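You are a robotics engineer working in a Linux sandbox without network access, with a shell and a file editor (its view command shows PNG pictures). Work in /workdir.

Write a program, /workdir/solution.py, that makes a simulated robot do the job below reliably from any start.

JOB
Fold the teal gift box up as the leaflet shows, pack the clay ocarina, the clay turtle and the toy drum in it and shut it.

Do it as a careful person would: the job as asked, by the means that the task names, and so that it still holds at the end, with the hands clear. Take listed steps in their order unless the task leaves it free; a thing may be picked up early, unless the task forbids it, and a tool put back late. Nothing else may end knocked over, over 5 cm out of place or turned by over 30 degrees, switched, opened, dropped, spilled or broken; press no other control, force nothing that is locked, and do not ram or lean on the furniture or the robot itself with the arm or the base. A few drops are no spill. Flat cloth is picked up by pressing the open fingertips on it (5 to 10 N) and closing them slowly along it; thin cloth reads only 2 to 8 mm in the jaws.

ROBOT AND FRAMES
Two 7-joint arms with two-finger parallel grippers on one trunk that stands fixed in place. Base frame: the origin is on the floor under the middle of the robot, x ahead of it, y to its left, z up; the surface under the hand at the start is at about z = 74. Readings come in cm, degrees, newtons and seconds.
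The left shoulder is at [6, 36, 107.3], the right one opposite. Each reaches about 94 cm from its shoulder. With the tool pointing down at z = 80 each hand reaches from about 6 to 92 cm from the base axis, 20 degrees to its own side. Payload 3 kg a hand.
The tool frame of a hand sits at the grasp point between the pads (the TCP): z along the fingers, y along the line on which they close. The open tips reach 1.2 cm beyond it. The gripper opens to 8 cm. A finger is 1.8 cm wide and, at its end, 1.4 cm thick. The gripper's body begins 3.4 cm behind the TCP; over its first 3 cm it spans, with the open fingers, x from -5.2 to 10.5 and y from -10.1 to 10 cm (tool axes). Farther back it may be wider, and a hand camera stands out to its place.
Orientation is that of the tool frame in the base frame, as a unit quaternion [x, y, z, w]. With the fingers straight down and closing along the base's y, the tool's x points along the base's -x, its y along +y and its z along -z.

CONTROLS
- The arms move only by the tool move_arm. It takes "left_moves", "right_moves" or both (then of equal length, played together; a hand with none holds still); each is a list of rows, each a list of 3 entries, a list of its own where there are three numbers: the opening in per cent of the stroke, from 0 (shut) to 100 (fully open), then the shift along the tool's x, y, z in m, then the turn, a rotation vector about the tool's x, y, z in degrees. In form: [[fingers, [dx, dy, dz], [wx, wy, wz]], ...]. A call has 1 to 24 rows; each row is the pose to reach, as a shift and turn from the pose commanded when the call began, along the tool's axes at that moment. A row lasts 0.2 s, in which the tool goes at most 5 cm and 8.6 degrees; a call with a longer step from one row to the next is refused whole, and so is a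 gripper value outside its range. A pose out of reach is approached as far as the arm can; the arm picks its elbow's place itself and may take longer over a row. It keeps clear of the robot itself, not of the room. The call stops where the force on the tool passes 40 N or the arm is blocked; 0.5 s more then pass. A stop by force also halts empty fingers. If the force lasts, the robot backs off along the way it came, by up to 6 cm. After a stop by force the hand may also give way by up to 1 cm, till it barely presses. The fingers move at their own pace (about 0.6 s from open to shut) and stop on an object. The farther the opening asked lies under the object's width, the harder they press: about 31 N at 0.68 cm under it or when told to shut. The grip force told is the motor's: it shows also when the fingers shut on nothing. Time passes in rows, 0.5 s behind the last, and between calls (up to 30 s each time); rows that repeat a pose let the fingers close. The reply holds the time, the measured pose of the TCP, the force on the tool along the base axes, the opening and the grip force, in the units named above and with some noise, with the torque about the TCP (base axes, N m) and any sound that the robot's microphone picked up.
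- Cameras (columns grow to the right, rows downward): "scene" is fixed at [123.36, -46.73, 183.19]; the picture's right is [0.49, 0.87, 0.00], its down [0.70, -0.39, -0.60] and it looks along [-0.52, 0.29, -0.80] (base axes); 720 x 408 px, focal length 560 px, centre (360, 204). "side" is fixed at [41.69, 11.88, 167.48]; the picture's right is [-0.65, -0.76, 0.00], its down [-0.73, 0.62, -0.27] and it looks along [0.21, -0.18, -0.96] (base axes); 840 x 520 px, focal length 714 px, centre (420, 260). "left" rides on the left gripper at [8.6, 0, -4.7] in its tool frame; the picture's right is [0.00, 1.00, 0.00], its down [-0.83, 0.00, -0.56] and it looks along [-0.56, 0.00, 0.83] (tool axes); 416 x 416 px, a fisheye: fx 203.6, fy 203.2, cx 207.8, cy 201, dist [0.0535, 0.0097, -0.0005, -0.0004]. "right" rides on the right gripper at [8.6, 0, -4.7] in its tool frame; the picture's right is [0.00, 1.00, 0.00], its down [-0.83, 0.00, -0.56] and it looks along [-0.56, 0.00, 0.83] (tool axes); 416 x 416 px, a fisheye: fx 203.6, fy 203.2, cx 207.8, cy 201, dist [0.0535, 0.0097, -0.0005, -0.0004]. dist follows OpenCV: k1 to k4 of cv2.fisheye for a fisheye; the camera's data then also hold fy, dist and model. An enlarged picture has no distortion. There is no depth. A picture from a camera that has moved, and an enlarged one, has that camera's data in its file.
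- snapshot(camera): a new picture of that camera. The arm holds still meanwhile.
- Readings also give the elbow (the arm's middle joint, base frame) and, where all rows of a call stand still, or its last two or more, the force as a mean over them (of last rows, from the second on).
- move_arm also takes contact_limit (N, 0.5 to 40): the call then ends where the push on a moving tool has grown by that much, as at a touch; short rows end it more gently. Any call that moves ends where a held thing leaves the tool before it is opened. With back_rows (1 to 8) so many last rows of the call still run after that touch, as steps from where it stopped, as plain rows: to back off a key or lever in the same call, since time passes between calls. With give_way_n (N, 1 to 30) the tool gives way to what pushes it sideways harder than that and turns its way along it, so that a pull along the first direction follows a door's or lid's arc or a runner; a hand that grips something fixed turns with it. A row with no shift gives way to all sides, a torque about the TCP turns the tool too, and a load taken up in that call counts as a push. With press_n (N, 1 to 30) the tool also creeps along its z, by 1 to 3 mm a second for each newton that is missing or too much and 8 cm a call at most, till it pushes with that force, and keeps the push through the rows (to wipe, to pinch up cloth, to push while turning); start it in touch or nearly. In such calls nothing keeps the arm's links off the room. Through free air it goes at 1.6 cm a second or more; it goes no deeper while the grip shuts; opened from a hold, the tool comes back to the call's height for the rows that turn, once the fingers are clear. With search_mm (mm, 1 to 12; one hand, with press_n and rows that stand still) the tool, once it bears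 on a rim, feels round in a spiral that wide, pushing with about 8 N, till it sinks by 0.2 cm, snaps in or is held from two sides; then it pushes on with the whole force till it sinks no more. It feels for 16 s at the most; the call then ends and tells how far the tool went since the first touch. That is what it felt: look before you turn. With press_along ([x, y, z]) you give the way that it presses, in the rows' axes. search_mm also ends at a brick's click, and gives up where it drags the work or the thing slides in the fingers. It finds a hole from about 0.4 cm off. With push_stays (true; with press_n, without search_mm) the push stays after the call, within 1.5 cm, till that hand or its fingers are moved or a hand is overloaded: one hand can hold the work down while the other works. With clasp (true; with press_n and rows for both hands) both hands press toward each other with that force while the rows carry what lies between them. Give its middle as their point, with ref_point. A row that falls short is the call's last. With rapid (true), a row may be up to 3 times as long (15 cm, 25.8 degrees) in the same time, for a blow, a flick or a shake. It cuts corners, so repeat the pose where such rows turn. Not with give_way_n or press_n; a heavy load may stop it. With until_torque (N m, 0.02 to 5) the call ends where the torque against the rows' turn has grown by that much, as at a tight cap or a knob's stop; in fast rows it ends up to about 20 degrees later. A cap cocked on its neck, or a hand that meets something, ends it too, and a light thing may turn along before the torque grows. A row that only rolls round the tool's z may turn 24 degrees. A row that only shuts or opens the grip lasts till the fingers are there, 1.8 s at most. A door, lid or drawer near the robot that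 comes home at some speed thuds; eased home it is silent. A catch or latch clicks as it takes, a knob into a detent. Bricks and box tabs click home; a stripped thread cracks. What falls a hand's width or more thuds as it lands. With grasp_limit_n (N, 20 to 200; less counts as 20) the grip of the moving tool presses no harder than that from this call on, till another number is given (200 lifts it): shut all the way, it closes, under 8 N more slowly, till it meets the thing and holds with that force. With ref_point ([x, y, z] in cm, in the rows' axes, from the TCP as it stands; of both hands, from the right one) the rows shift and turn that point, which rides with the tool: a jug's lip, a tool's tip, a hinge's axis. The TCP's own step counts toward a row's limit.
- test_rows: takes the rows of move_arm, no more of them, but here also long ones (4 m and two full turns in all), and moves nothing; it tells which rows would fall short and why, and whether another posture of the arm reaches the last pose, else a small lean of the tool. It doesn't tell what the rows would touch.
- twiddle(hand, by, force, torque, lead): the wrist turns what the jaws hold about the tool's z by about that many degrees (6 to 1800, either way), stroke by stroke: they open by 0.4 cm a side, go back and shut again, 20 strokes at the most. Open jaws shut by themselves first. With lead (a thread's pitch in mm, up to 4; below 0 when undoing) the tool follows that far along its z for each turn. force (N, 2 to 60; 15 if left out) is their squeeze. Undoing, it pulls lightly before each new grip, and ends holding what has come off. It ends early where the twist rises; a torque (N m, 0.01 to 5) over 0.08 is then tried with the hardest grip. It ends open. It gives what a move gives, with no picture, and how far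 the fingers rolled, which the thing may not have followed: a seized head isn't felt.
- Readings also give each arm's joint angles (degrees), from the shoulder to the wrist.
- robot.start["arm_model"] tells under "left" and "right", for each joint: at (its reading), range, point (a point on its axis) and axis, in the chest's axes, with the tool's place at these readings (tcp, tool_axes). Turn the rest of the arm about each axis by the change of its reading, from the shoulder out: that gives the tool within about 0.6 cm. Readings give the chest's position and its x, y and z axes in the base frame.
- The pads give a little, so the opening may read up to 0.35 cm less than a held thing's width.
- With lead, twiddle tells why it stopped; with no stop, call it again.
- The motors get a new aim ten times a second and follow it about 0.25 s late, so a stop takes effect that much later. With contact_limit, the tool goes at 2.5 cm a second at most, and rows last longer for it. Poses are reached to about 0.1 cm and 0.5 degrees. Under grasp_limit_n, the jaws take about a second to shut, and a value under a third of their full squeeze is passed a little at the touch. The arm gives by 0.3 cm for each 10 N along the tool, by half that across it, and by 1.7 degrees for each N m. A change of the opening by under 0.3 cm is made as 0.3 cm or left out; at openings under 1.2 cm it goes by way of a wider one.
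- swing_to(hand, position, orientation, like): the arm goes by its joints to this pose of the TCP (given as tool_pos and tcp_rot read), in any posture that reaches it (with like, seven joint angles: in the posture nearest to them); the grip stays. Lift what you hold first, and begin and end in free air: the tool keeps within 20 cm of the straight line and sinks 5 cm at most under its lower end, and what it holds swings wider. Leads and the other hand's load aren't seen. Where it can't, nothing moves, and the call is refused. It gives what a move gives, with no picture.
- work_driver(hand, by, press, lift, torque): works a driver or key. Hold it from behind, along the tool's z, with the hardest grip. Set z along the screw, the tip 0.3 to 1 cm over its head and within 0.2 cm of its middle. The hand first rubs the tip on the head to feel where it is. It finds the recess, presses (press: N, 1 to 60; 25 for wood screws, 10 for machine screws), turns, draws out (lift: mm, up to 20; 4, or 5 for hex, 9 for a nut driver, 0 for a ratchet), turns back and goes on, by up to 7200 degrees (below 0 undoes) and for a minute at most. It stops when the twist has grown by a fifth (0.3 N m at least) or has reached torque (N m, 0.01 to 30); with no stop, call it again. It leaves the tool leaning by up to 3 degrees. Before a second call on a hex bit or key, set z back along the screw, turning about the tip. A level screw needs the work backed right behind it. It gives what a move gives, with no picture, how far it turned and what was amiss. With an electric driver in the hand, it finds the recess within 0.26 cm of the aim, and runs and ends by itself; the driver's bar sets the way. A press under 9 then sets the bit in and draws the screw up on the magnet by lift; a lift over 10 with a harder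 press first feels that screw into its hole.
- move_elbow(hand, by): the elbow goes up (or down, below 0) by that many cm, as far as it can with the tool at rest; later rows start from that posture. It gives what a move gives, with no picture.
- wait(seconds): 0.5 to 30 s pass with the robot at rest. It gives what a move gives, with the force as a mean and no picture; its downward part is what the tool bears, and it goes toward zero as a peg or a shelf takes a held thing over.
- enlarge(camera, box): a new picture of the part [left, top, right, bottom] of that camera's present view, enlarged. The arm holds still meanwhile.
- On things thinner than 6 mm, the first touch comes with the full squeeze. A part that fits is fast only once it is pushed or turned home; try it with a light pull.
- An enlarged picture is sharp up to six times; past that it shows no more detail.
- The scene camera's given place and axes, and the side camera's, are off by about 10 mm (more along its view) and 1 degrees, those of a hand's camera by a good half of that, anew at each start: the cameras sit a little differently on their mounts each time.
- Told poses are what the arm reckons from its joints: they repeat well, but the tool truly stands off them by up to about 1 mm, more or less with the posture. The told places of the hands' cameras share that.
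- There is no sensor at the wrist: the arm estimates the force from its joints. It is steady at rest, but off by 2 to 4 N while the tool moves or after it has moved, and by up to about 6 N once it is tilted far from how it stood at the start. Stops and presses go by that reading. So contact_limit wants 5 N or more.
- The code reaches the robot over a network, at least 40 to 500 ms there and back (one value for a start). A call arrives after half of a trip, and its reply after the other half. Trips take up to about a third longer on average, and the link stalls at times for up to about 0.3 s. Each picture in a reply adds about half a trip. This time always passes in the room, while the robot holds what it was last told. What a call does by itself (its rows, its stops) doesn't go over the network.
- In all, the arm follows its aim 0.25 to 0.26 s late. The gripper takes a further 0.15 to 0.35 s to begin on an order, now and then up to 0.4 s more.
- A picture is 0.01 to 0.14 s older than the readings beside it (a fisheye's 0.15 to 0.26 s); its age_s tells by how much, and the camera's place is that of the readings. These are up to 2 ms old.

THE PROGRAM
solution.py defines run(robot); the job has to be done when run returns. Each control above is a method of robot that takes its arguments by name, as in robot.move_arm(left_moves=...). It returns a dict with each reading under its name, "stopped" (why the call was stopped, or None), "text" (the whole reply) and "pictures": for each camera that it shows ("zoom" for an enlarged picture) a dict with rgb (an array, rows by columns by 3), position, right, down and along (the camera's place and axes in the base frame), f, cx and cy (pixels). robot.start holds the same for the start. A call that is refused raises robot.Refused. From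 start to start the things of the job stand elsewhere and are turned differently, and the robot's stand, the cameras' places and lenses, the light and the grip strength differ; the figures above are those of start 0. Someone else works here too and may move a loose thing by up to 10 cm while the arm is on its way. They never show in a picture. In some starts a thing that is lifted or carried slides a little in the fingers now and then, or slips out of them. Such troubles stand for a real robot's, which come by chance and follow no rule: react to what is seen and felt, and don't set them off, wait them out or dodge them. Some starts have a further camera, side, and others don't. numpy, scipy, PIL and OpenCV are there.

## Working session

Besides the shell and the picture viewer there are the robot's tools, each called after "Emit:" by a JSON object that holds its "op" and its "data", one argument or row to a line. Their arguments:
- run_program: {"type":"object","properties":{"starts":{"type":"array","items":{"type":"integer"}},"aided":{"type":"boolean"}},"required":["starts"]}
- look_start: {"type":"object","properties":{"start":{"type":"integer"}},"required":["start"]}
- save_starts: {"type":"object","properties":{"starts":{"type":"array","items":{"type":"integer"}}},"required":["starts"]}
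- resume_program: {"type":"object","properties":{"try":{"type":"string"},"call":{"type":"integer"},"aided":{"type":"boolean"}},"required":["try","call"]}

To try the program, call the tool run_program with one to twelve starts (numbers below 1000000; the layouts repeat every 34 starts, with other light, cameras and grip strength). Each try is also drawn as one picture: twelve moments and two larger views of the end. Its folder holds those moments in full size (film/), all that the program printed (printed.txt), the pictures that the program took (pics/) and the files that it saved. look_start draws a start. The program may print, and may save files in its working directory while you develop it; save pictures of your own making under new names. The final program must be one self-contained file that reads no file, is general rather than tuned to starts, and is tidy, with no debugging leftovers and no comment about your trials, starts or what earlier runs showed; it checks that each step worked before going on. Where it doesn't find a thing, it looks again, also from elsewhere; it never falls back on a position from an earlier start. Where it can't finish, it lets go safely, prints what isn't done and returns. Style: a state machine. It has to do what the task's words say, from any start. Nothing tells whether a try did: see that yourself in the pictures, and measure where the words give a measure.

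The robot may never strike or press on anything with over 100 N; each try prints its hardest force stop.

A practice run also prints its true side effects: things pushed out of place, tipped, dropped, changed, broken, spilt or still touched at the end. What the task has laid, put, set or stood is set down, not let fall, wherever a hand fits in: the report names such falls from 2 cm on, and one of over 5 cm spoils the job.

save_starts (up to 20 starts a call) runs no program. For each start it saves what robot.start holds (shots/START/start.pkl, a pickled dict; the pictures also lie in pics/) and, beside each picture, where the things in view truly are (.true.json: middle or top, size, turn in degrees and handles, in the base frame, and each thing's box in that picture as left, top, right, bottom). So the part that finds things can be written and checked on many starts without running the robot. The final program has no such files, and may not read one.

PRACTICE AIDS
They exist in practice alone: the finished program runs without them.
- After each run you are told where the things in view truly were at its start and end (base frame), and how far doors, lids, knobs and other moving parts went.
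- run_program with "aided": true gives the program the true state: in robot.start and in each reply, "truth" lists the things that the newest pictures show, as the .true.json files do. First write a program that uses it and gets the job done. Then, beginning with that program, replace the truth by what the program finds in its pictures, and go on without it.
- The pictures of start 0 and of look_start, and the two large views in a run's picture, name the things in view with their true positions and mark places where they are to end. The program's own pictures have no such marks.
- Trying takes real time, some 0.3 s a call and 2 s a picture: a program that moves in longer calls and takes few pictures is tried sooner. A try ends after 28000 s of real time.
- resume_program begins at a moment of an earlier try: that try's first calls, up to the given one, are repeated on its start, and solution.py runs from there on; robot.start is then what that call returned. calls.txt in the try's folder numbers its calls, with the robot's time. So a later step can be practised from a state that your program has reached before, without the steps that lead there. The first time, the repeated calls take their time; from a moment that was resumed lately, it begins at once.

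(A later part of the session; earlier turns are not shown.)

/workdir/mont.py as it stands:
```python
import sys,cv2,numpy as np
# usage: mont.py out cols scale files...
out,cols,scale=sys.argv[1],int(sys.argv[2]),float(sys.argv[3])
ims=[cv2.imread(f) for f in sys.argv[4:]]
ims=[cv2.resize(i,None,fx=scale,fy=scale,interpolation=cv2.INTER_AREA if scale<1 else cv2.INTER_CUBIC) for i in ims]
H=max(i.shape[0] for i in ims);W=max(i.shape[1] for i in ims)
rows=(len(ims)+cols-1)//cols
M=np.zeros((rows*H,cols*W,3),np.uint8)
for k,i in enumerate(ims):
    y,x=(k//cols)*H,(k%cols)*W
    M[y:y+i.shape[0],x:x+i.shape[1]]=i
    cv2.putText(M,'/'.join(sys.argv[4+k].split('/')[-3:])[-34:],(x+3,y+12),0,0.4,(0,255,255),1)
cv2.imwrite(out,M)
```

View /workdir/v/a.png

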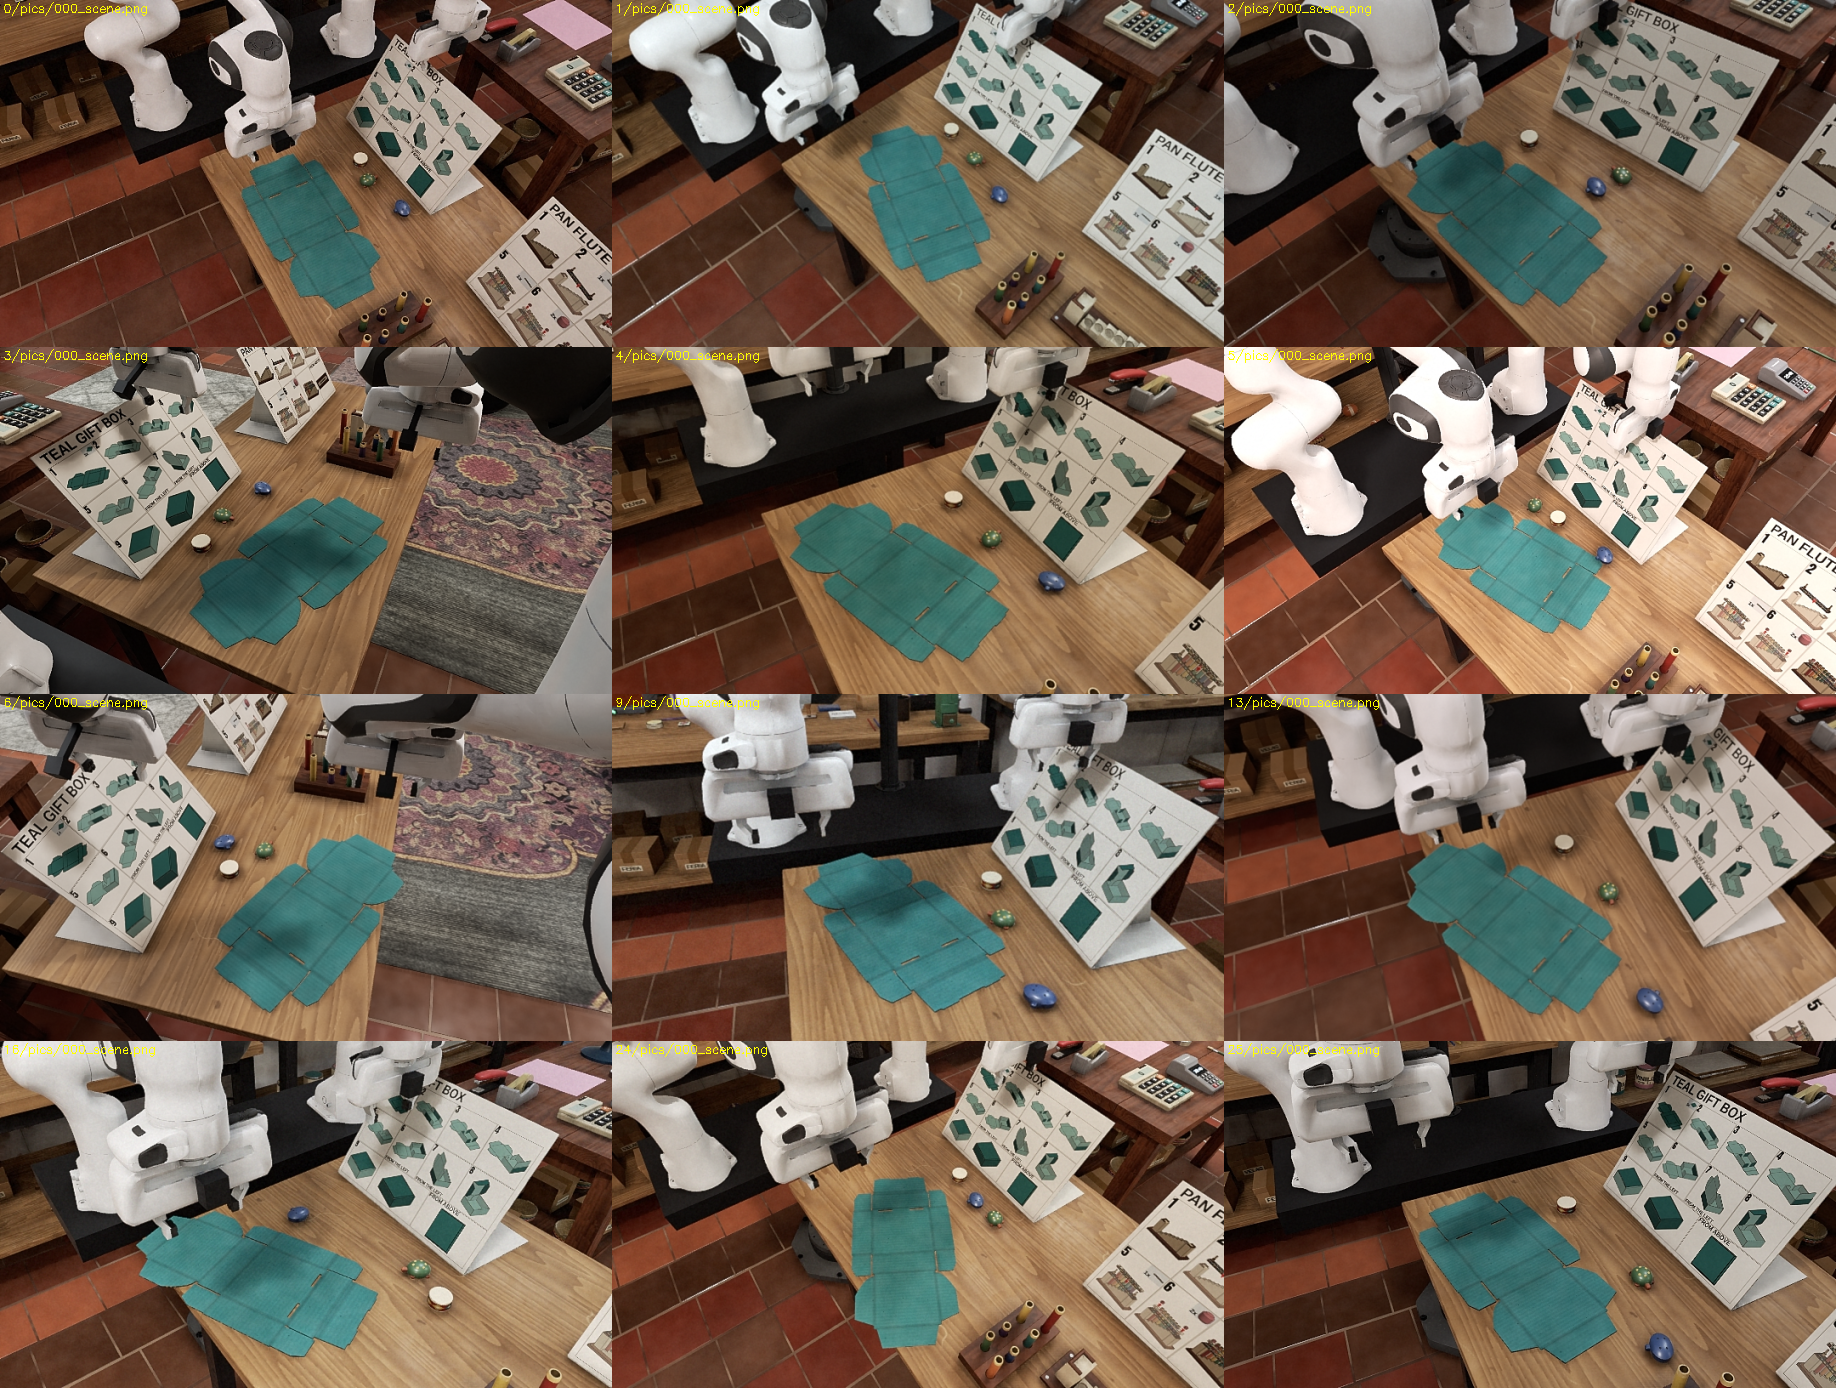

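```bash
cd /workdir; cat > solution.py <<'E'
def run(robot):
    print(robot.start.keys())
    import json
    for t in robot.start.get('truth',[]): print(json.dumps(t))
    r=robot.move_arm(left_moves=[[100,[0,0,-0.03*k],[0,0,0]] for k in range(1,6)], right_moves=[[100,[0,-0.03*k,-0.03*k],[0,0,0]] for k in range(1,6)])
    print(r['text'], r['pictures'].keys())
    r=robot.snapshot(camera='scene')
    for box in ([470,60,690,260],[500,70,580,150],[550,100,630,180],[600,130,680,210],[480,110,560,190],[530,140,610,220],[580,160,660,240]):
        r=robot.enlarge(camera='scene',box=box)
        print({k:(v if k!='rgb' else v.shape) for k,v in r['pictures']['zoom'].items()})
    print(r['text'])
E
```

```text
(no output)
```

Emit:
{"op": "run_program", "data": {
  "starts": [25],
  "aided": true
}}

```text
start 25: the program ran to its end; ended at 5 s after 9 calls; force stops 0; side effects: none; picture: runs/003_start25/film.png
truly, at the start (base frame, cm): teal gift box middle [46.8, -8.3, 74.1], turned -80.0 degrees; clay ocarina middle [81.4, 6.2, 75.1], turned -26.0 degrees; teal gift box inside top [47.0, -8.3, 74.3], turned -80.0 degrees; clay turtle middle [67.4, 13.1, 75.1], turned -11.0 degrees; toy drum middle [41.9, 10.4, 75.1], turned 178.0 degrees; leaflet middle [59.0, 32.2, 87.3], turned 1.0 degrees; teal gift box right side middle [48.5, -18.4, 74.1], turned to -0.0 degrees (shut 90.0, open 0.0); teal gift box right back ear middle [58.1, -16.8, 74.1], turned to 0.0 degrees (shut 90.0, open 0.0); teal gift box left back ear middle [54.6, 3.4, 74.1], turned to 0.0 degrees (shut 90.0, open 0.0); teal gift box right front ear middle [38.9, -20.0, 74.1], turned to -0.0 degrees (shut 90.0, open 0.0); teal gift box left side middle [45.1, 1.7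, 74.1], turned to -0.0 degrees (shut 90.0, open 0.0); teal gift box right lid wing middle [67.3, -14.1, 74.1], turned to 0.0 degrees (shut 90.0, open 0.0); teal gift box back wall middle [56.4, -6.7, 74.1], turned to -0.0 degrees (shut 90.0, open 0.0); teal gift box left lid wing middle [64.3, 3.9, 74.1], turned to 0.0 degrees (shut 90.0, open 0.0); teal gift box front wall middle [37.2, -10.0, 74.1], turned to -0.0 degrees (shut 90.0, open 0.0); teal gift box left front ear middle [35.5, 0.1, 74.1], turned to -0.0 degrees (shut 90.0, open 0.0)
truly, at the end (base frame, cm): teal gift box middle [46.8, -8.3, 74.1], turned -80.0 degrees; clay ocarina middle [81.4, 6.2, 75.1], turned -26.0 degrees; teal gift box inside top [47.0, -8.3, 74.3], turned -80.0 degrees; clay turtle middle [67.4, 13.1, 75.1], turned -11.0 degrees; toy drum middle [41.9, 10.4, 75.1], turned 178.0 degrees; leaflet middle [59.0, 32.2, 87.3], turned 1.0 degrees
truly, parts that move: teal gift box right side turns from 90 (shut) to 0 (open) degrees: -0 at the start, -0 to -0 on the way, -0 at the end; teal gift box right back ear turns from 90 (shut) to 0 (open) degrees: 0 at the start, 0 to 0 on the way, 0 at the end; teal gift box left back ear turns from 90 (shut) to 0 (open) degrees: 0 at the start, 0 to 0 on the way, 0 at the end; teal gift box right front ear turns from 90 (shut) to 0 (open) degrees: -0 at the start, -0 to -0 on the way, -0 at the end; teal gift box left side turns from 90 (shut) to 0 (open) degrees: -0 at the start, -0 to -0 on the way, -0 at the end; teal gift box right lid wing turns from 90 (shut) to 0 (open) degrees: 0 at the start, 0 to 0 on the way, 0 at the end; teal gift box back wall turns from 90 (shut) to 0 (open) degrees: -0 at the start, -0 to -0 on the way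, -0 at the end; teal gift box left lid wing turns from 90 (shut) to 0 (open) degrees: 0 at the start, 0 to 0 on the way, 0 at the end
ft_grasp_force: 0.1
left_joint angles: [15.4, -15.1, 5.4, 114.1, 1.4, 80.9, 20.4]
left_elbow: [5.5, 35.29, 139.9]
right_tool_pos: [53.9, -41.63, 121.05]
right_tcp_rot: [-0.001, 1.0, 0.002, 0.0]
right_contact_force: [-1.1, 0.4, 0.1]
right_torque: [-0.17, -0.14, 0.01]
right_opening: 8.01
right_grasp_force: 0.1
right_joint angles: [-1.5, -14.4, -4.6, 113.8, -1.0, 80.5, -5.9]
right_elbow: [6.1, -36.71, 139.99]
left joints allow a turn about the tool's z of: [230.0, -100.0]
right joints allow a turn about the tool's z of: [130.0, -210.0]
chest position: [0.02, -0.01, 107.29]
chest axes: [[1.0, 0.0, -0.0002], [0.0, 1.0, -0.0001], [0.0002, 0.0001, 1.0]] dict_keys([])
{'position': array([114.59, -32.08, 138.46]), 'right': array([0.4276, 0.904 , 0.    ]), 'down': array([ 0.5568, -0.2634, -0.7878]), 'along': array([-0.7122,  0.3369, -0.6159]), 'f': 1125.7, 'cx': -14.4, 'cy': 293.8, 'age_s': 0.138, 'rgb': (408, 720, 3)}
{'position': array([114.59, -32.08, 138.46]), 'right': array([0.4276, 0.904 , 0.    ]), 'down': array([ 0.5568, -0.2634, -0.7878]), 'along': array([-0.7122,  0.3369, -0.6159]), 'f': 2814.1, 'cx': -558.0, 'cy': 683.4, 'age_s': 0.118, 'rgb': (408, 720, 3)}
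{'position': array([114.59, -32.08, 138.46]), 'right': array([0.4276, 0.904 , 0.    ]), 'down': array([ 0.5568, -0.2634, -0.7878]), 'along': array([-0.7122,  0.3369, -0.6159]), 'f': 2814.1, 'cx': -813.0, 'cy': 530.4, 'age_s': 0.112, 'rgb': (408, 720, 3)}
{'position': array([114.59, -32.08, 138.46]), 'right': array([0.4276, 0.904 , 0.    ]), 'down': array([ 0.5568, -0.2634, -0.7878]), 'along': array([-0.7122,  0.3369, -0.6159]), 'f': 2814.1, 'cx': -1068.0, 'cy': 377.4, 'age_s': 0.105, 'rgb': (408, 720, 3)}
{'position': array([114.59, -32.08, 138.46]), 'right': array([0.4276, 0.904 , 0.    ]), 'down': array([ 0.5568, -0.2634, -0.7878]), 'along': array([-0.7122,  0.3369, -0.6159]), 'f': 2814.1, 'cx': -456.0, 'cy': 479.4, 'age_s': 0.132, 'rgb': (408, 720, 3)}
{'position': array([114.59, -32.08, 138.46]), 'right': array([0.4276, 0.904 , 0.    ]), 'down': array([ 0.5568, -0.2634, -0.7878]), 'along': array([-0.7122,  0.3369, -0.6159]), 'f': 2814.1, 'cx': -711.0, 'cy': 326.4, 'age_s': 0.126, 'rgb': (408, 720, 3)}
{'position': array([114.59, -32.08, 138.46]), 'right': array([0.4276, 0.904 , 0.    ]), 'down': array([ 0.5568, -0.2634, -0.7878]), 'along': array([-0.7122,  0.3369, -0.6159]), 'f': 2814.1, 'cx': -966.0, 'cy': 224.4, 'age_s': 0.109, 'rgb': (408, 720, 3)}
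5.10 times; it has an f, cx and cy of its own
```

```bash
cd /workdir; ls runs/003_start25 runs/003_start25/*; cat runs/003_start25/printed.txt | head -40; cat runs/003_start25/calls.txt; python3 mont.py v/a.png 2 1.3 $(ls runs/003_start25/pics/*zoom*.png | tail -6)
```

```text
runs/003_start25/calls.txt
runs/003_start25/film.png
runs/003_start25/printed.txt
runs/003_start25/solution.py

runs/003_start25:
calls.txt
film
film.png
pics
printed.txt
solution.py

runs/003_start25/film:
00_0s.png
01_0s.png
02_0s.png
03_2s.png
04_2s.png
05_2s.png
06_2s.png
07_2s.png
08_2s.png
09_5s.png
10_5s.png
11_5s.png

runs/003_start25/pics:
000_left.json
000_left.png
000_right.json
000_right.png
000_scene.json
000_scene.png
000_side.json
000_side.png
002_scene.json
002_scene.png
003_zoom.json
003_zoom.png
004_zoom.json
004_zoom.png
005_zoom.json
005_zoom.png
006_zoom.json
006_zoom.png
007_zoom.json
007_zoom.png
008_zoom.json
008_zoom.png
009_zoom.json
009_zoom.png
dict_keys(['stopped', 'text', 'time_s', 'left_tool_pos', 'left_tcp_rot', 'left_contact_force', 'left_torque', 'left_opening', 'left_grasp_force', 'left_joint angles', 'left_elbow', 'right_tool_pos', 'right_tcp_rot', 'right_contact_force', 'right_torque', 'right_opening', 'right_grasp_force', 'right_joint angles', 'right_elbow', 'chest position', 'chest axes', 'truth', 'pictures', 'arm_model'])
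{"name": "teal gift box", "centre": [46.8, -8.3, 74.1], "size": [15.3, 14.3, 0.3], "yaw": -80.0, "tilt": 0, "foot_top_z": [74.0, 74.3]}
{"name": "clay ocarina", "centre": [81.4, 6.2, 75.1], "size": [5.1, 4.5, 2.2], "yaw": -26.0, "tilt": 0, "foot_top_z": [74.0, 76.2]}
{"name": "teal gift box inside", "top": [47.0, -8.3, 74.3], "size": [12.6, 10.6], "yaw": -80.0}
{"name": "clay turtle", "centre": [67.4, 13.1, 75.1], "size": [5.6, 4.0, 2.2], "yaw": -11.0, "tilt": 0, "foot_top_z": [74.0, 76.2]}
{"name": "toy drum", "centre": [41.9, 10.4, 75.1], "size": [4.2, 4.2, 2.2], "yaw": 178.0, "tilt": 0, "foot_top_z": [74.0, 76.2]}
{"name": "leaflet", "centre": [59.0, 32.2, 87.3], "size": [42.0, 19.3, 26.5], "yaw": 1.0, "tilt": 0, "foot_top_z": [74.0, 100.5]}
{"name": "teal gift box right side", "centre": [48.5, -18.4, 74.1], "moves": "turns", "axis": [-0.99, -0.17, 0.0], "pivot": [48.1, -15.9, 74.1], "now": -0.0, "shut_open": [90.0, 0.0]}
{"name": "teal gift box right back ear", "centre": [58.1, -16.8, 74.1], "handles": [[60.2, -16.0, 74.1]], "moves": "turns", "axis": [0.17, -0.99, 0.0], "pivot": [55.3, -17.3, 74.1], "now": 0.0, "shut_open": [90.0, 0.0]}
{"name": "teal gift box left back ear", "centre": [54.6, 3.4, 74.1], "handles": [[57.0, 2.7, 74.1]], "moves": "turns", "axis": [0.17, -0.99, 0.0], "pivot": [51.8, 2.9, 74.1], "now": 0.0, "shut_open": [90.0, 0.0]}
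{"name": "teal gift box right front ear", "centre": [38.9, -20.0, 74.1], "handles": [[36.6, -20.0, 74.1]], "moves": "turns", "axis": [-0.17, 0.99, 0.0], "pivot": [41.8, -19.6, 74.1], "now": -0.0, "shut_open": [90.0, 0.0]}
{"name": "teal gift box left side", "centre": [45.1, 1.7, 74.1], "moves": "turns", "axis": [0.99, 0.17, 0.0], "pivot": [45.5, -0.8, 74.1], "now": -0.0, "shut_open": [90.0, 0.0]}
{"name": "teal gift box right lid wing", "centre": [67.3, -14.1, 74.1], "handles": [[68.8, -15.4, 74.1]], "moves": "turns", "axis": [-0.99, -0.17, 0.0], "pivot": [66.7, -12.2, 74.1], "now": 0.0, "shut_open": [90.0, 0.0]}
{"name": "teal gift box back wall", "centre": [56.4, -6.7, 74.1], "moves": "turns", "axis": [0.17, -0.99, 0.0], "pivot": [53.9, -7.1, 74.1], "now": -0.0, "shut_open": [90.0, 0.0]}
{"name": "teal gift box left lid wing", "centre": [64.3, 3.9, 74.1], "handles": [[65.2, 5.7, 74.1]], "moves": "turns", "axis": [0.99, 0.17, 0.0], "pivot": [64.3, 2.0, 74.1], "now": 0.0, "shut_open": [90.0, 0.0]}
{"name": "teal gift box front wall", "centre": [37.2, -10.0, 74.1], "moves": "turns", "axis": [-0.17, 0.99, 0.0], "pivot": [39.8, -9.5, 74.1], "now": -0.0, "shut_open": [90.0, 0.0]}
{"name": "teal gift box left front ear", "centre": [35.5, 0.1, 74.1], "handles": [[33.4, -1.3, 74.1]], "moves": "turns", "axis": [-0.17, 0.99, 0.0], "pivot": [38.4, 0.7, 74.1], "now": -0.0, "shut_open": [90.0, 0.0]}
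time_s: 1.6
left_tool_pos: [50.5, 18.43, 121.38]
left_tcp_rot: [0.0, 1.0, 0.0, 0.0]
left_contact_force: [-1.0, -0.4, -1.1]
left_torque: [0.18, -0.08, 0.15]
left_opening: 8.01
left_grasp_force: 0.1
left_joint angles: [15.4, -15.1, 5.4, 114.1, 1.4, 80.9, 20.4]
left_elbow: [5.5, 35.29, 139.9]
right_tool_pos: [53.9, -41.63, 121.05]
right_tcp_rot: [-0.001, 1.0, 0.002, 0.0]
right_contact_force: [-1.1, 0.4, 0.1]
right_torque: [-0.17, -0.14, 0.01]
right_opening: 8.01
right_grasp_force: 0.1
right_joint angles: [-1.5, -14.4, -4.6, 113.8, -1.0, 80.5, -5.9]
right_elbow: [6.1, -36.71, 139.99]
left joints allow a turn about the tool's z of: [230.0, -100.0]
right joints allow a turn about the tool's z of: [130.0, -210.0]
chest position: [0.02, -0.01, 107.29]
chest axes: [[1.0, 0.0, -0.0002], [0.0, 1.0, -0.0001], [0.0002, 0.0001, 1.0]] dict_keys([])
{'position': array([114.59, -32.08, 138.46]), 'right': array([0.4276, 0.904 , 0.    ]), 'down': array([ 0.5568, -0.2634, -0.7878]), 'along': array([-0.7122,  0.3369, -0.6159]), 'f': 1125.7, 'cx': -14.4, 'cy': 293.8, 'age_s': 0.138, 'rgb': (408, 720, 3)}
{'position': array([114.59, -32.08, 138.46]), 'right': array([0.4276, 0.904 , 0.    ]), 'down': array([ 0.5568, -0.2634, -0.7878]), 'along': array([-0.7122,  0.3369, -0.6159]), 'f': 2814.1, 'cx': -558.0, 'cy': 683.4, 'age_s': 0.118, 'rgb': (408, 720, 3)}
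1 1.6 s move_arm
2 1.9 s snapshot
3 2.3 s enlarge
4 2.6 s enlarge
5 3.0 s enlarge
6 3.4 s enlarge
7 3.7 s enlarge
8 4.1 s enlarge
9 4.4 s enlarge
```

View /workdir/v/a.png

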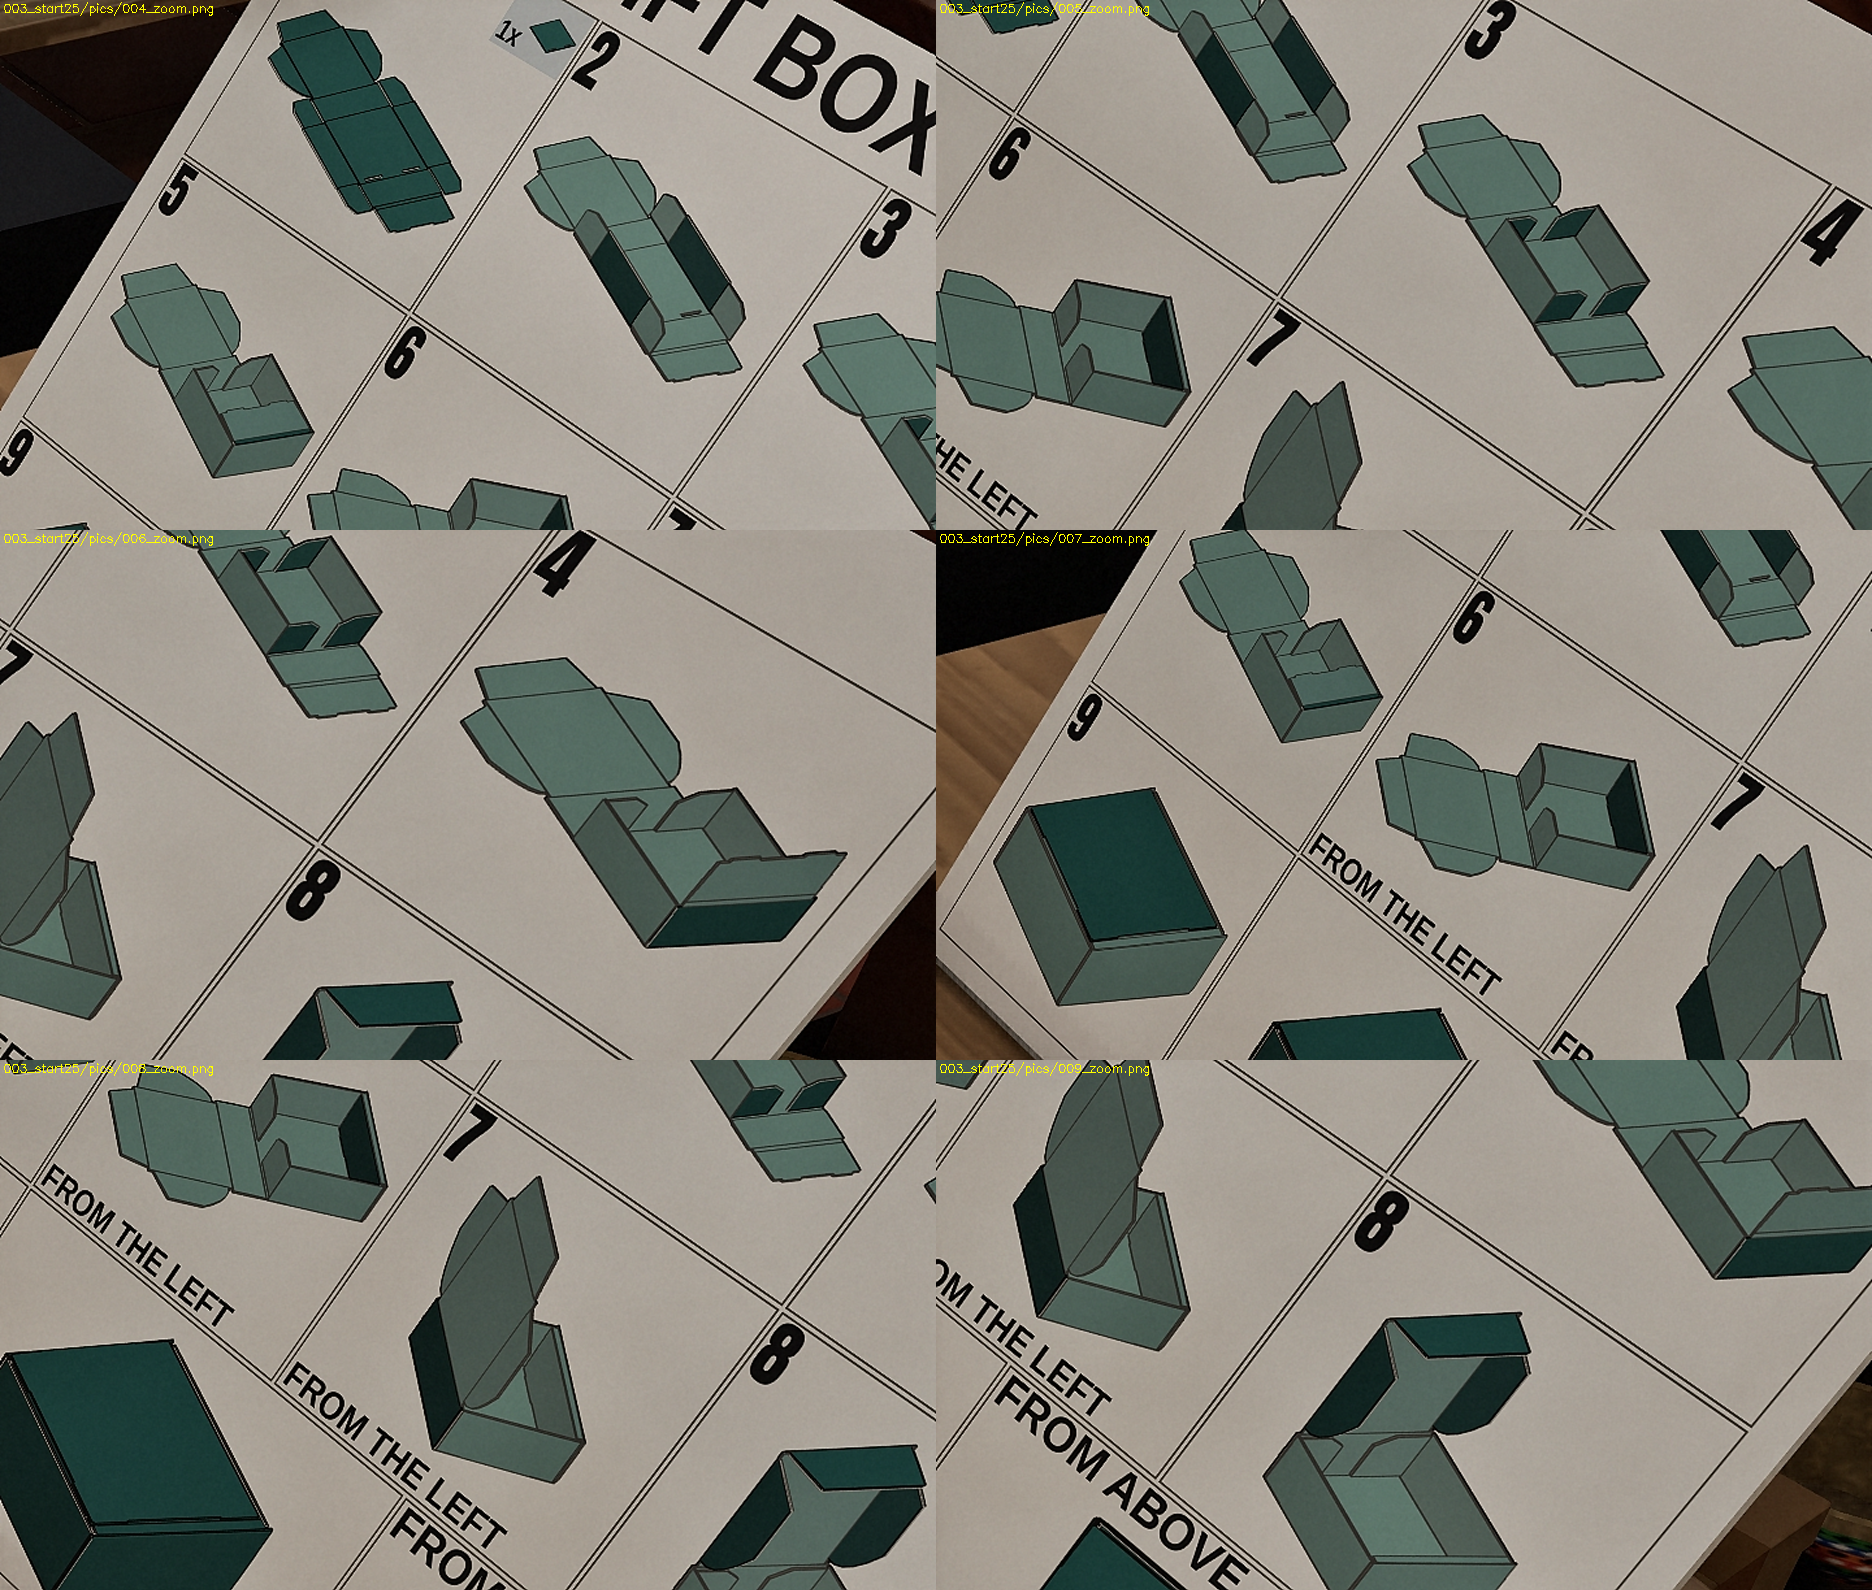

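```bash
cd /workdir; cat > geo0.py <<'E'
import json,glob,numpy as np,collections
A=collections.defaultdict(lambda:collections.defaultdict(list))
for s in range(34):
    T={}
    for f in glob.glob(f'shots/{s}/pics/*.true.json'):
        for t in json.load(open(f))['things']: T[t['name']]=t
    b=T['teal gift box']; c=np.array(b['centre'])
    fw=T.get('teal gift box front wall');bw=T.get('teal gift box back wall')
    d=np.array(bw['centre'])-np.array(fw['centre'])
    th=np.arctan2(d[1],d[0])-np.pi/2
    R=np.array([[np.cos(th),-np.sin(th),0],[np.sin(th),np.cos(th),0],[0,0,1]])
    for n,t in T.items():
        if 'moves' in t:
            for k in ('centre','pivot'): A[n][k].append((np.array(t[k])-c)@R)
            A[n]['axis'].append(np.array(t['axis'])@R)
            if 'handles' in t: A[n]['h'].append((np.array(t['handles'][0])-c)@R)
            A[n]['so'].append(t['shut_open'])
        elif 'inside' in n: A[n]['top'].append((np.array(t['top'])-c)@R)
for n,v in A.items():
    print(n,len(list(v.values())[0]),{k:np.round(np.mean(x,0),2).tolist() for k,x in v.items()})
E
python3 geo0.py; python3 mont.py v/a.png 1 1.5 runs/003_start25/pics/003_zoom.png runs/003_start25/pics/002_scene.png
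```

```text
Traceback (most recent call last):
  File "/workdir/geo0.py", line 9, in <module>
    d=np.array(bw['centre'])-np.array(fw['centre'])
                                      ~~^^^^^^^^^^
TypeError: 'NoneType' object is not subscriptable
```

View /workdir/v/a.png

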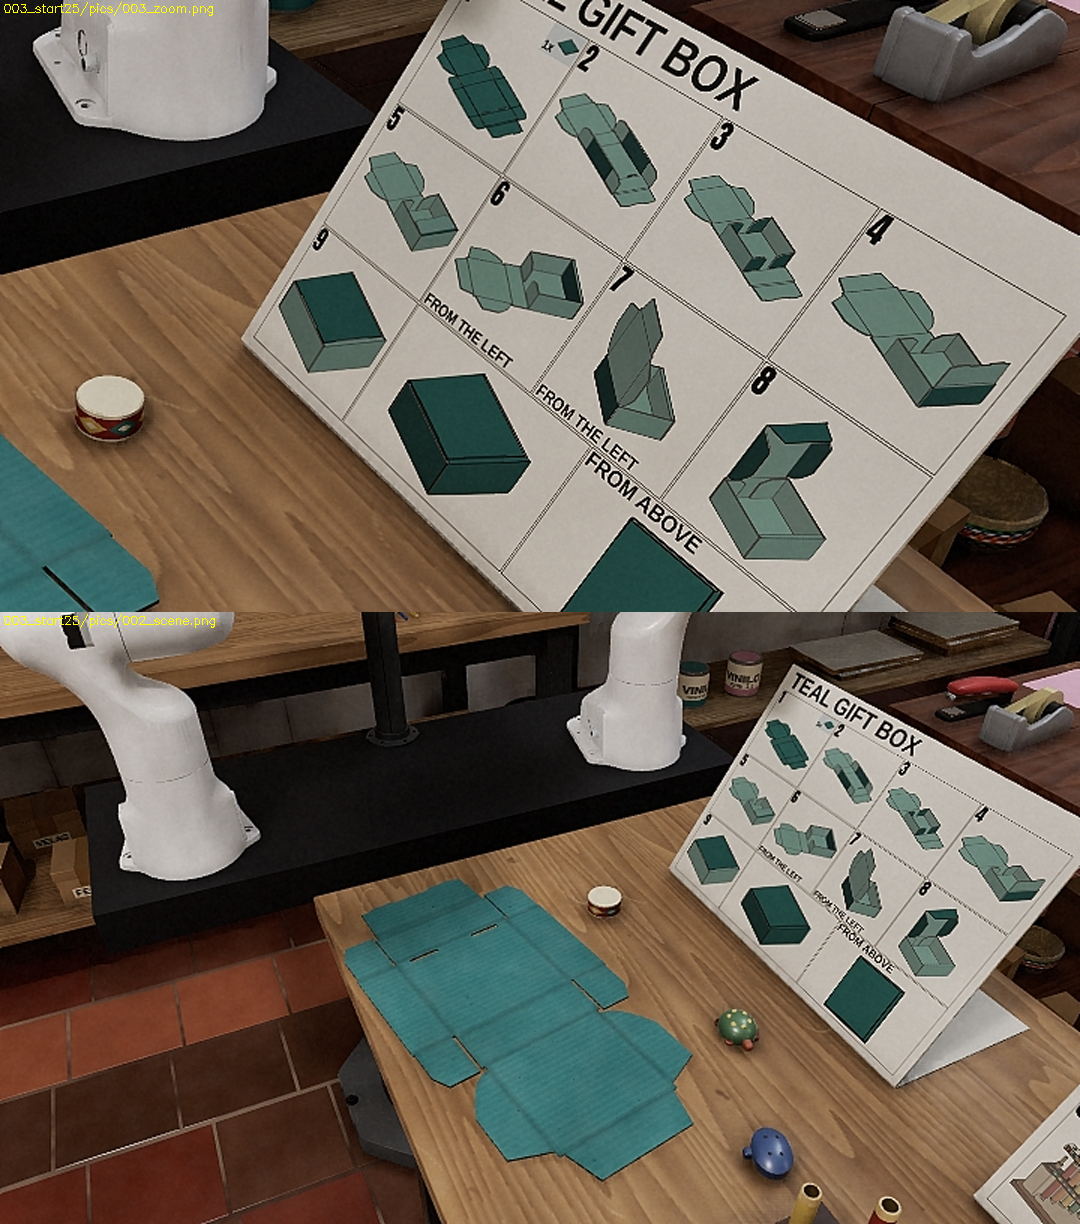

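```bash
cd /workdir; cat > geo0.py <<'E'
import json,glob,numpy as np,collections
A=collections.defaultdict(lambda:collections.defaultdict(list))
for s in range(34):
    T={}
    for f in glob.glob(f'shots/{s}/pics/*.true.json'):
        for t in json.load(open(f))['things']: T[t['name']]=t
    b=T['teal gift box']; c=np.array(b['centre'])
    th=np.radians(b['yaw'])
    ls=T.get('teal gift box left side');rs=T.get('teal gift box right side')
    if ls and rs:
        d=np.array(rs['centre'])-np.array(ls['centre'])
        th=np.arctan2(d[1],d[0])
    R=np.array([[np.cos(th),-np.sin(th),0],[np.sin(th),np.cos(th),0],[0,0,1]])
    for n,t in T.items():
        if 'moves' in t:
            for k in ('centre','pivot'): A[n][k].append((np.array(t[k])-c)@R)
            A[n]['axis'].append(np.array(t['axis'])@R)
            if 'handles' in t: A[n]['h'].append((np.array(t['handles'][0])-c)@R)
            A[n]['so'].append(t['shut_open'])
        elif 'inside' in n: A[n]['top'].append((np.array(t['top'])-c)@R)
for n,v in A.items():
    print(n,len(list(v.values())[0]),{k:np.round(np.mean(x,0),2).tolist() for k,x in v.items()})
E
python3 geo0.py; python3 -c "import mujoco" ; pip list 2>/dev/null | head -60; which gcc g++ cc clang
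```

```text
teal gift box inside 34 {'top': [0.0, 0.17, 0.2]}
teal gift box right side 28 {'centre': [10.22, -0.01, 0.0], 'pivot': [7.67, 0.0, 0.0], 'axis': [-0.0, -1.0, 0.0], 'so': [90.0, 0.0]}
teal gift box right back ear 29 {'centre': [10.19, 9.69, 0.0], 'pivot': [10.28, 6.83, 0.0], 'axis': [1.0, 0.0, 0.0], 'h': [9.77, 11.89, 0.0], 'so': [90.0, 0.0]}
teal gift box back wall 34 {'centre': [-0.0, 9.73, 0.0], 'pivot': [-0.01, 7.16, 0.0], 'axis': [1.0, 0.0, 0.0], 'so': [90.0, 0.0]}
teal gift box right front ear 14 {'centre': [10.22, -9.72, 0.0], 'pivot': [10.29, -6.8, 0.0], 'axis': [-1.0, -0.0, 0.0], 'h': [9.81, -12.0, 0.0], 'so': [90.0, 0.0]}
teal gift box front wall 25 {'centre': [0.01, -9.73, 0.0], 'pivot': [0.0, -7.16, 0.0], 'axis': [-1.0, -0.0, 0.0], 'so': [90.0, 0.0]}
teal gift box wall top 16 {'centre': [0.01, -12.61, 0.0], 'pivot': [0.01, -12.26, 0.0], 'axis': [-1.0, 0.0, 0.0], 'so': [90.0, 0.0]}
teal gift box left side 33 {'centre': [-10.21, -0.01, 0.0], 'pivot': [-7.65, -0.01, 0.0], 'axis': [-0.0, 1.0, 0.0], 'so': [90.0, 0.0]}
teal gift box inner wall 10 {'centre': [0.03, -15.45, 0.0], 'pivot': [0.03, -12.95, 0.0], 'axis': [-1.0, 0.0, 0.0], 'h': [0.03, -17.16, 0.0], 'so': [90.0, 0.0]}
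teal gift box left back ear 33 {'centre': [-10.21, 9.67, 0.0], 'pivot': [-10.29, 6.81, 0.0], 'axis': [1.0, 0.0, 0.0], 'h': [-9.18, 11.86, 0.0], 'so': [90.0, 0.0]}
teal gift box right lid wing 21 {'centre': [9.1, 19.26, 0.0], 'pivot': [7.17, 18.95, 0.0], 'axis': [0.0, -1.0, 0.0], 'h': [10.67, 20.46, 0.0], 'so': [90.0, 0.0]}
teal gift box left lid wing 29 {'centre': [-9.14, 19.23, 0.0], 'pivot': [-7.21, 18.93, 0.0], 'axis': [-0.0, 1.0, 0.0], 'h': [-10.71, 20.44, 0.0], 'so': [90.0, 0.0]}
teal gift box lid 26 {'centre': [-0.02, 18.93, 0.0], 'pivot': [-0.01, 12.26, 0.0], 'axis': [1.0, 0.0, 0.0], 'so': [90.0, 0.0]}
teal gift box left front ear 27 {'centre': [-10.19, -9.75, 0.0], 'pivot': [-10.27, -6.84, 0.0], 'axis': [-1.0, -0.0, 0.0], 'h': [-9.16, -12.03, 0.0], 'so': [90.0, 0.0]}
teal gift box lid flap 14 {'centre': [-0.04, 27.67, 0.0], 'pivot': [-0.04, 25.57, 0.0], 'axis': [1.0, 0.0, 0.0], 'h': [-0.06, 29.08, 0.0], 'so': [90.0, 0.0]}which: no gcc in (/usr/local/sbin:/usr/local/bin:/usr/sbin:/usr/bin:/sbin:/bin)
which: no g++ in (/usr/local/sbin:/usr/local/bin:/usr/sbin:/usr/bin:/sbin:/bin)
which: no cc in (/usr/local/sbin:/usr/local/bin:/usr/sbin:/usr/bin:/sbin:/bin)
which: no clang in (/usr/local/sbin:/usr/local/bin:/usr/sbin:/usr/bin:/sbin:/bin)
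```

```bash
cd /workdir; mkdir -p dev; cat > dev/lib0.py <<'E'
import numpy as np, json, cv2
from scipy.spatial.transform import Rotation as Rot, Slerp
np.set_printoptions(precision=2, suppress=True, linewidth=200)
def rx(a): return Rot.from_euler('x',a,degrees=True).as_matrix()
def ry(a): return Rot.from_euler('y',a,degrees=True).as_matrix()
def rz(a): return Rot.from_euler('z',a,degrees=True).as_matrix()
DOWN=np.diag([-1.,1.,-1.])
def V(*a): return np.array(a,float)
class Bot:
    def __init__(s,robot):
        s.r=robot; s.last=robot.start; s.cmd={}; s.op={}; s.truth={}
        for h in ('left','right'):
            s.cmd[h]=s.meas(h); s.op[h]=min(8.0,s.last[h+'_opening'])
        s.take(robot.start)
    def meas(s,h): return V(*s.last[h+'_tool_pos']),Rot.from_quat(s.last[h+'_tcp_rot']).as_matrix()
    def force(s,h): return V(*s.last[h+'_contact_force'])
    def take(s,r):
        if 'left_tool_pos' in r: s.last=r
        s.fresh=set()
        for t in r.get('truth',[]):
            n=t['name'].replace('teal gift box ','').replace('teal gift ',''); s.truth[n]=t; s.fresh.add(n)
        return r
    def angles(s): return {n:t['now'] for n,t in s.truth.items() if 'now' in t and n in s.fresh and abs(t['now'])>0.5}
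    def snap(s,c): return s.take(s.r.snapshot(camera=c))['pictures'][c]
    def zoom(s,c,box): return s.take(s.r.enlarge(camera=c,box=[int(round(b)) for b in box]))['pictures']['zoom']
    def zoom_at(s,c,p,size):
        cam=s.cams[c]; d=V(*p)-cam['position']; z=d@cam['along']
        u=cam['cx']+cam['f']*(d@cam['right'])/z; v=cam['cy']+cam['f']*(d@cam['down'])/z
        H,W=cam['rgb'].shape[:2]; hw=size/2*cam['f']/z; hh=hw*H/W
        u=np.clip(u,hw,W-hw); v=np.clip(v,hh,H-hh)
        return s.zoom(c,[u-hw,v-hh,u+hw,v+hh])
    def path(s,step=4.0,turn=7.5,**kw):
        """kw: left/right = list of (p,R,opening); extra options pass on"""
        ways={h:kw.pop(h) for h in ('left','right') if h in kw}
        n=len(next(iter(ways.values())))
        rows={h:[] for h in ways}; cur={h:(s.cmd[h][0],s.cmd[h][1],s.op[h]) for h in ways}
        for i in range(n):
            k=1; tg={}
            for h in ways:
                w=ways[h][i]; w=[c if x is None else x for x,c in zip(list(w)+[None]*(3-len(w)),cur[h])]
                tg[h]=(V(*w[0]),w[1],w[2])
                k=max(k,int(np.ceil(np.linalg.norm(tg[h][0]-cur[h][0])/step-1e-6)),int(np.ceil(np.degrees(Rot.from_matrix(cur[h][1].T@tg[h][1]).magnitude())/turn-1e-6)))
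            for h in ways:
                rv=Rot.from_matrix(cur[h][1].T@tg[h][1]).as_rotvec()
                for j in range(1,k+1):
                    t=j/k
                    rows[h].append((cur[h][0]+(tg[h][0]-cur[h][0])*t,cur[h][1]@Rot.from_rotvec(rv*t).as_matrix(),cur[h][2]+(tg[h][2]-cur[h][2])*t))
                cur[h]=tg[h]
        N=len(next(iter(rows.values())))
        for a in range(0,N,24):
            args={}
            for h in rows:
                p0,R0=s.cmd[h]
                args[h+'_moves']=[[float(np.clip(o/8*100,0,100)),(R0.T@(p-p0)/100).tolist(),np.degrees(Rot.from_matrix(R0.T@R).as_rotvec()).tolist()] for p,R,o in rows[h][a:a+24]]
            r=s.take(s.r.move_arm(**args,**kw))
            for h in rows:
                p,R,o=rows[h][a:a+24][-1]; s.op[h]=o
                s.cmd[h]=s.meas(h) if (r['stopped'] or 'press_n' in kw) else (p,R)
            if r['stopped']: print('STOP',r['stopped']); return r
        return r
    def go(s,h,p=None,R=None,o=None,**kw): return s.path(**{h:[(p,R,o)]},**kw)
    def frame(s):
        b=s.truth['box']; th=b['yaw']
        return V(b['centre'][0],b['centre'][1],74.0),rz(th)
    def log(s,tag=''):
        b=s.truth.get('box',{})
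        print(tag,'t',s.last['time_s'],'L',s.meas('left')[0],s.force('left'),s.last['left_opening'],'R',s.meas('right')[0],s.force('right'),s.last['right_opening'],'box',b.get('centre'),b.get('yaw'),b.get('tilt'),s.angles())
E
cat > dev/e1.py <<'E'
def run(robot):
    B=Bot(robot); B.cams=robot.start['pictures']
    c,F=B.frame()
    B.go('left',B.cmd['left'][0]+V(-10,10,15))
    # camera looking straight down: tool tilted 34 deg
    R=rz(B.truth['box']['yaw']+90)@DOWN@ry(34)
    for y,h,boxes in ((6,30,[[58,51,358,351]]),(-11,20,[[58,51,358,351],[108,101,208,201],[208,101,308,201]]),(9,20,[[58,51,358,351]]),(22,20,[[58,51,358,351]])):
        cam=c+F@V(0,y,h)
        B.go('right',cam-R@V(8.6,0,-4.7),R)
        p=B.snap('right'); print(p['position'],p['along'])
        for b in boxes: 
            z=B.zoom('right',b); print({k:v for k,v in z.items() if k!='rgb'},z['rgb'].shape)
    B.log()
    B.go('right',c+V(0,0,10),DOWN,8)
    B.zoom_at('scene',c+V(0,0,18),45)
    B.zoom_at('scene',c+V(0,0,12),20)
    B.go('right',None,rz(70)@DOWN,8)
    B.zoom_at('scene',c+V(0,0,18),45)
    B.zoom_at('scene',c+V(0,0,12),20)
    B.go('right',None,rz(-20)@ry(-35)@DOWN,4)
    B.zoom_at('scene',c+V(0,0,18),45)
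    B.zoom_at('scene',c+V(0,0,12),20)
E
cat dev/lib0.py dev/e1.py > solution.py
```

```text
(no output)
```

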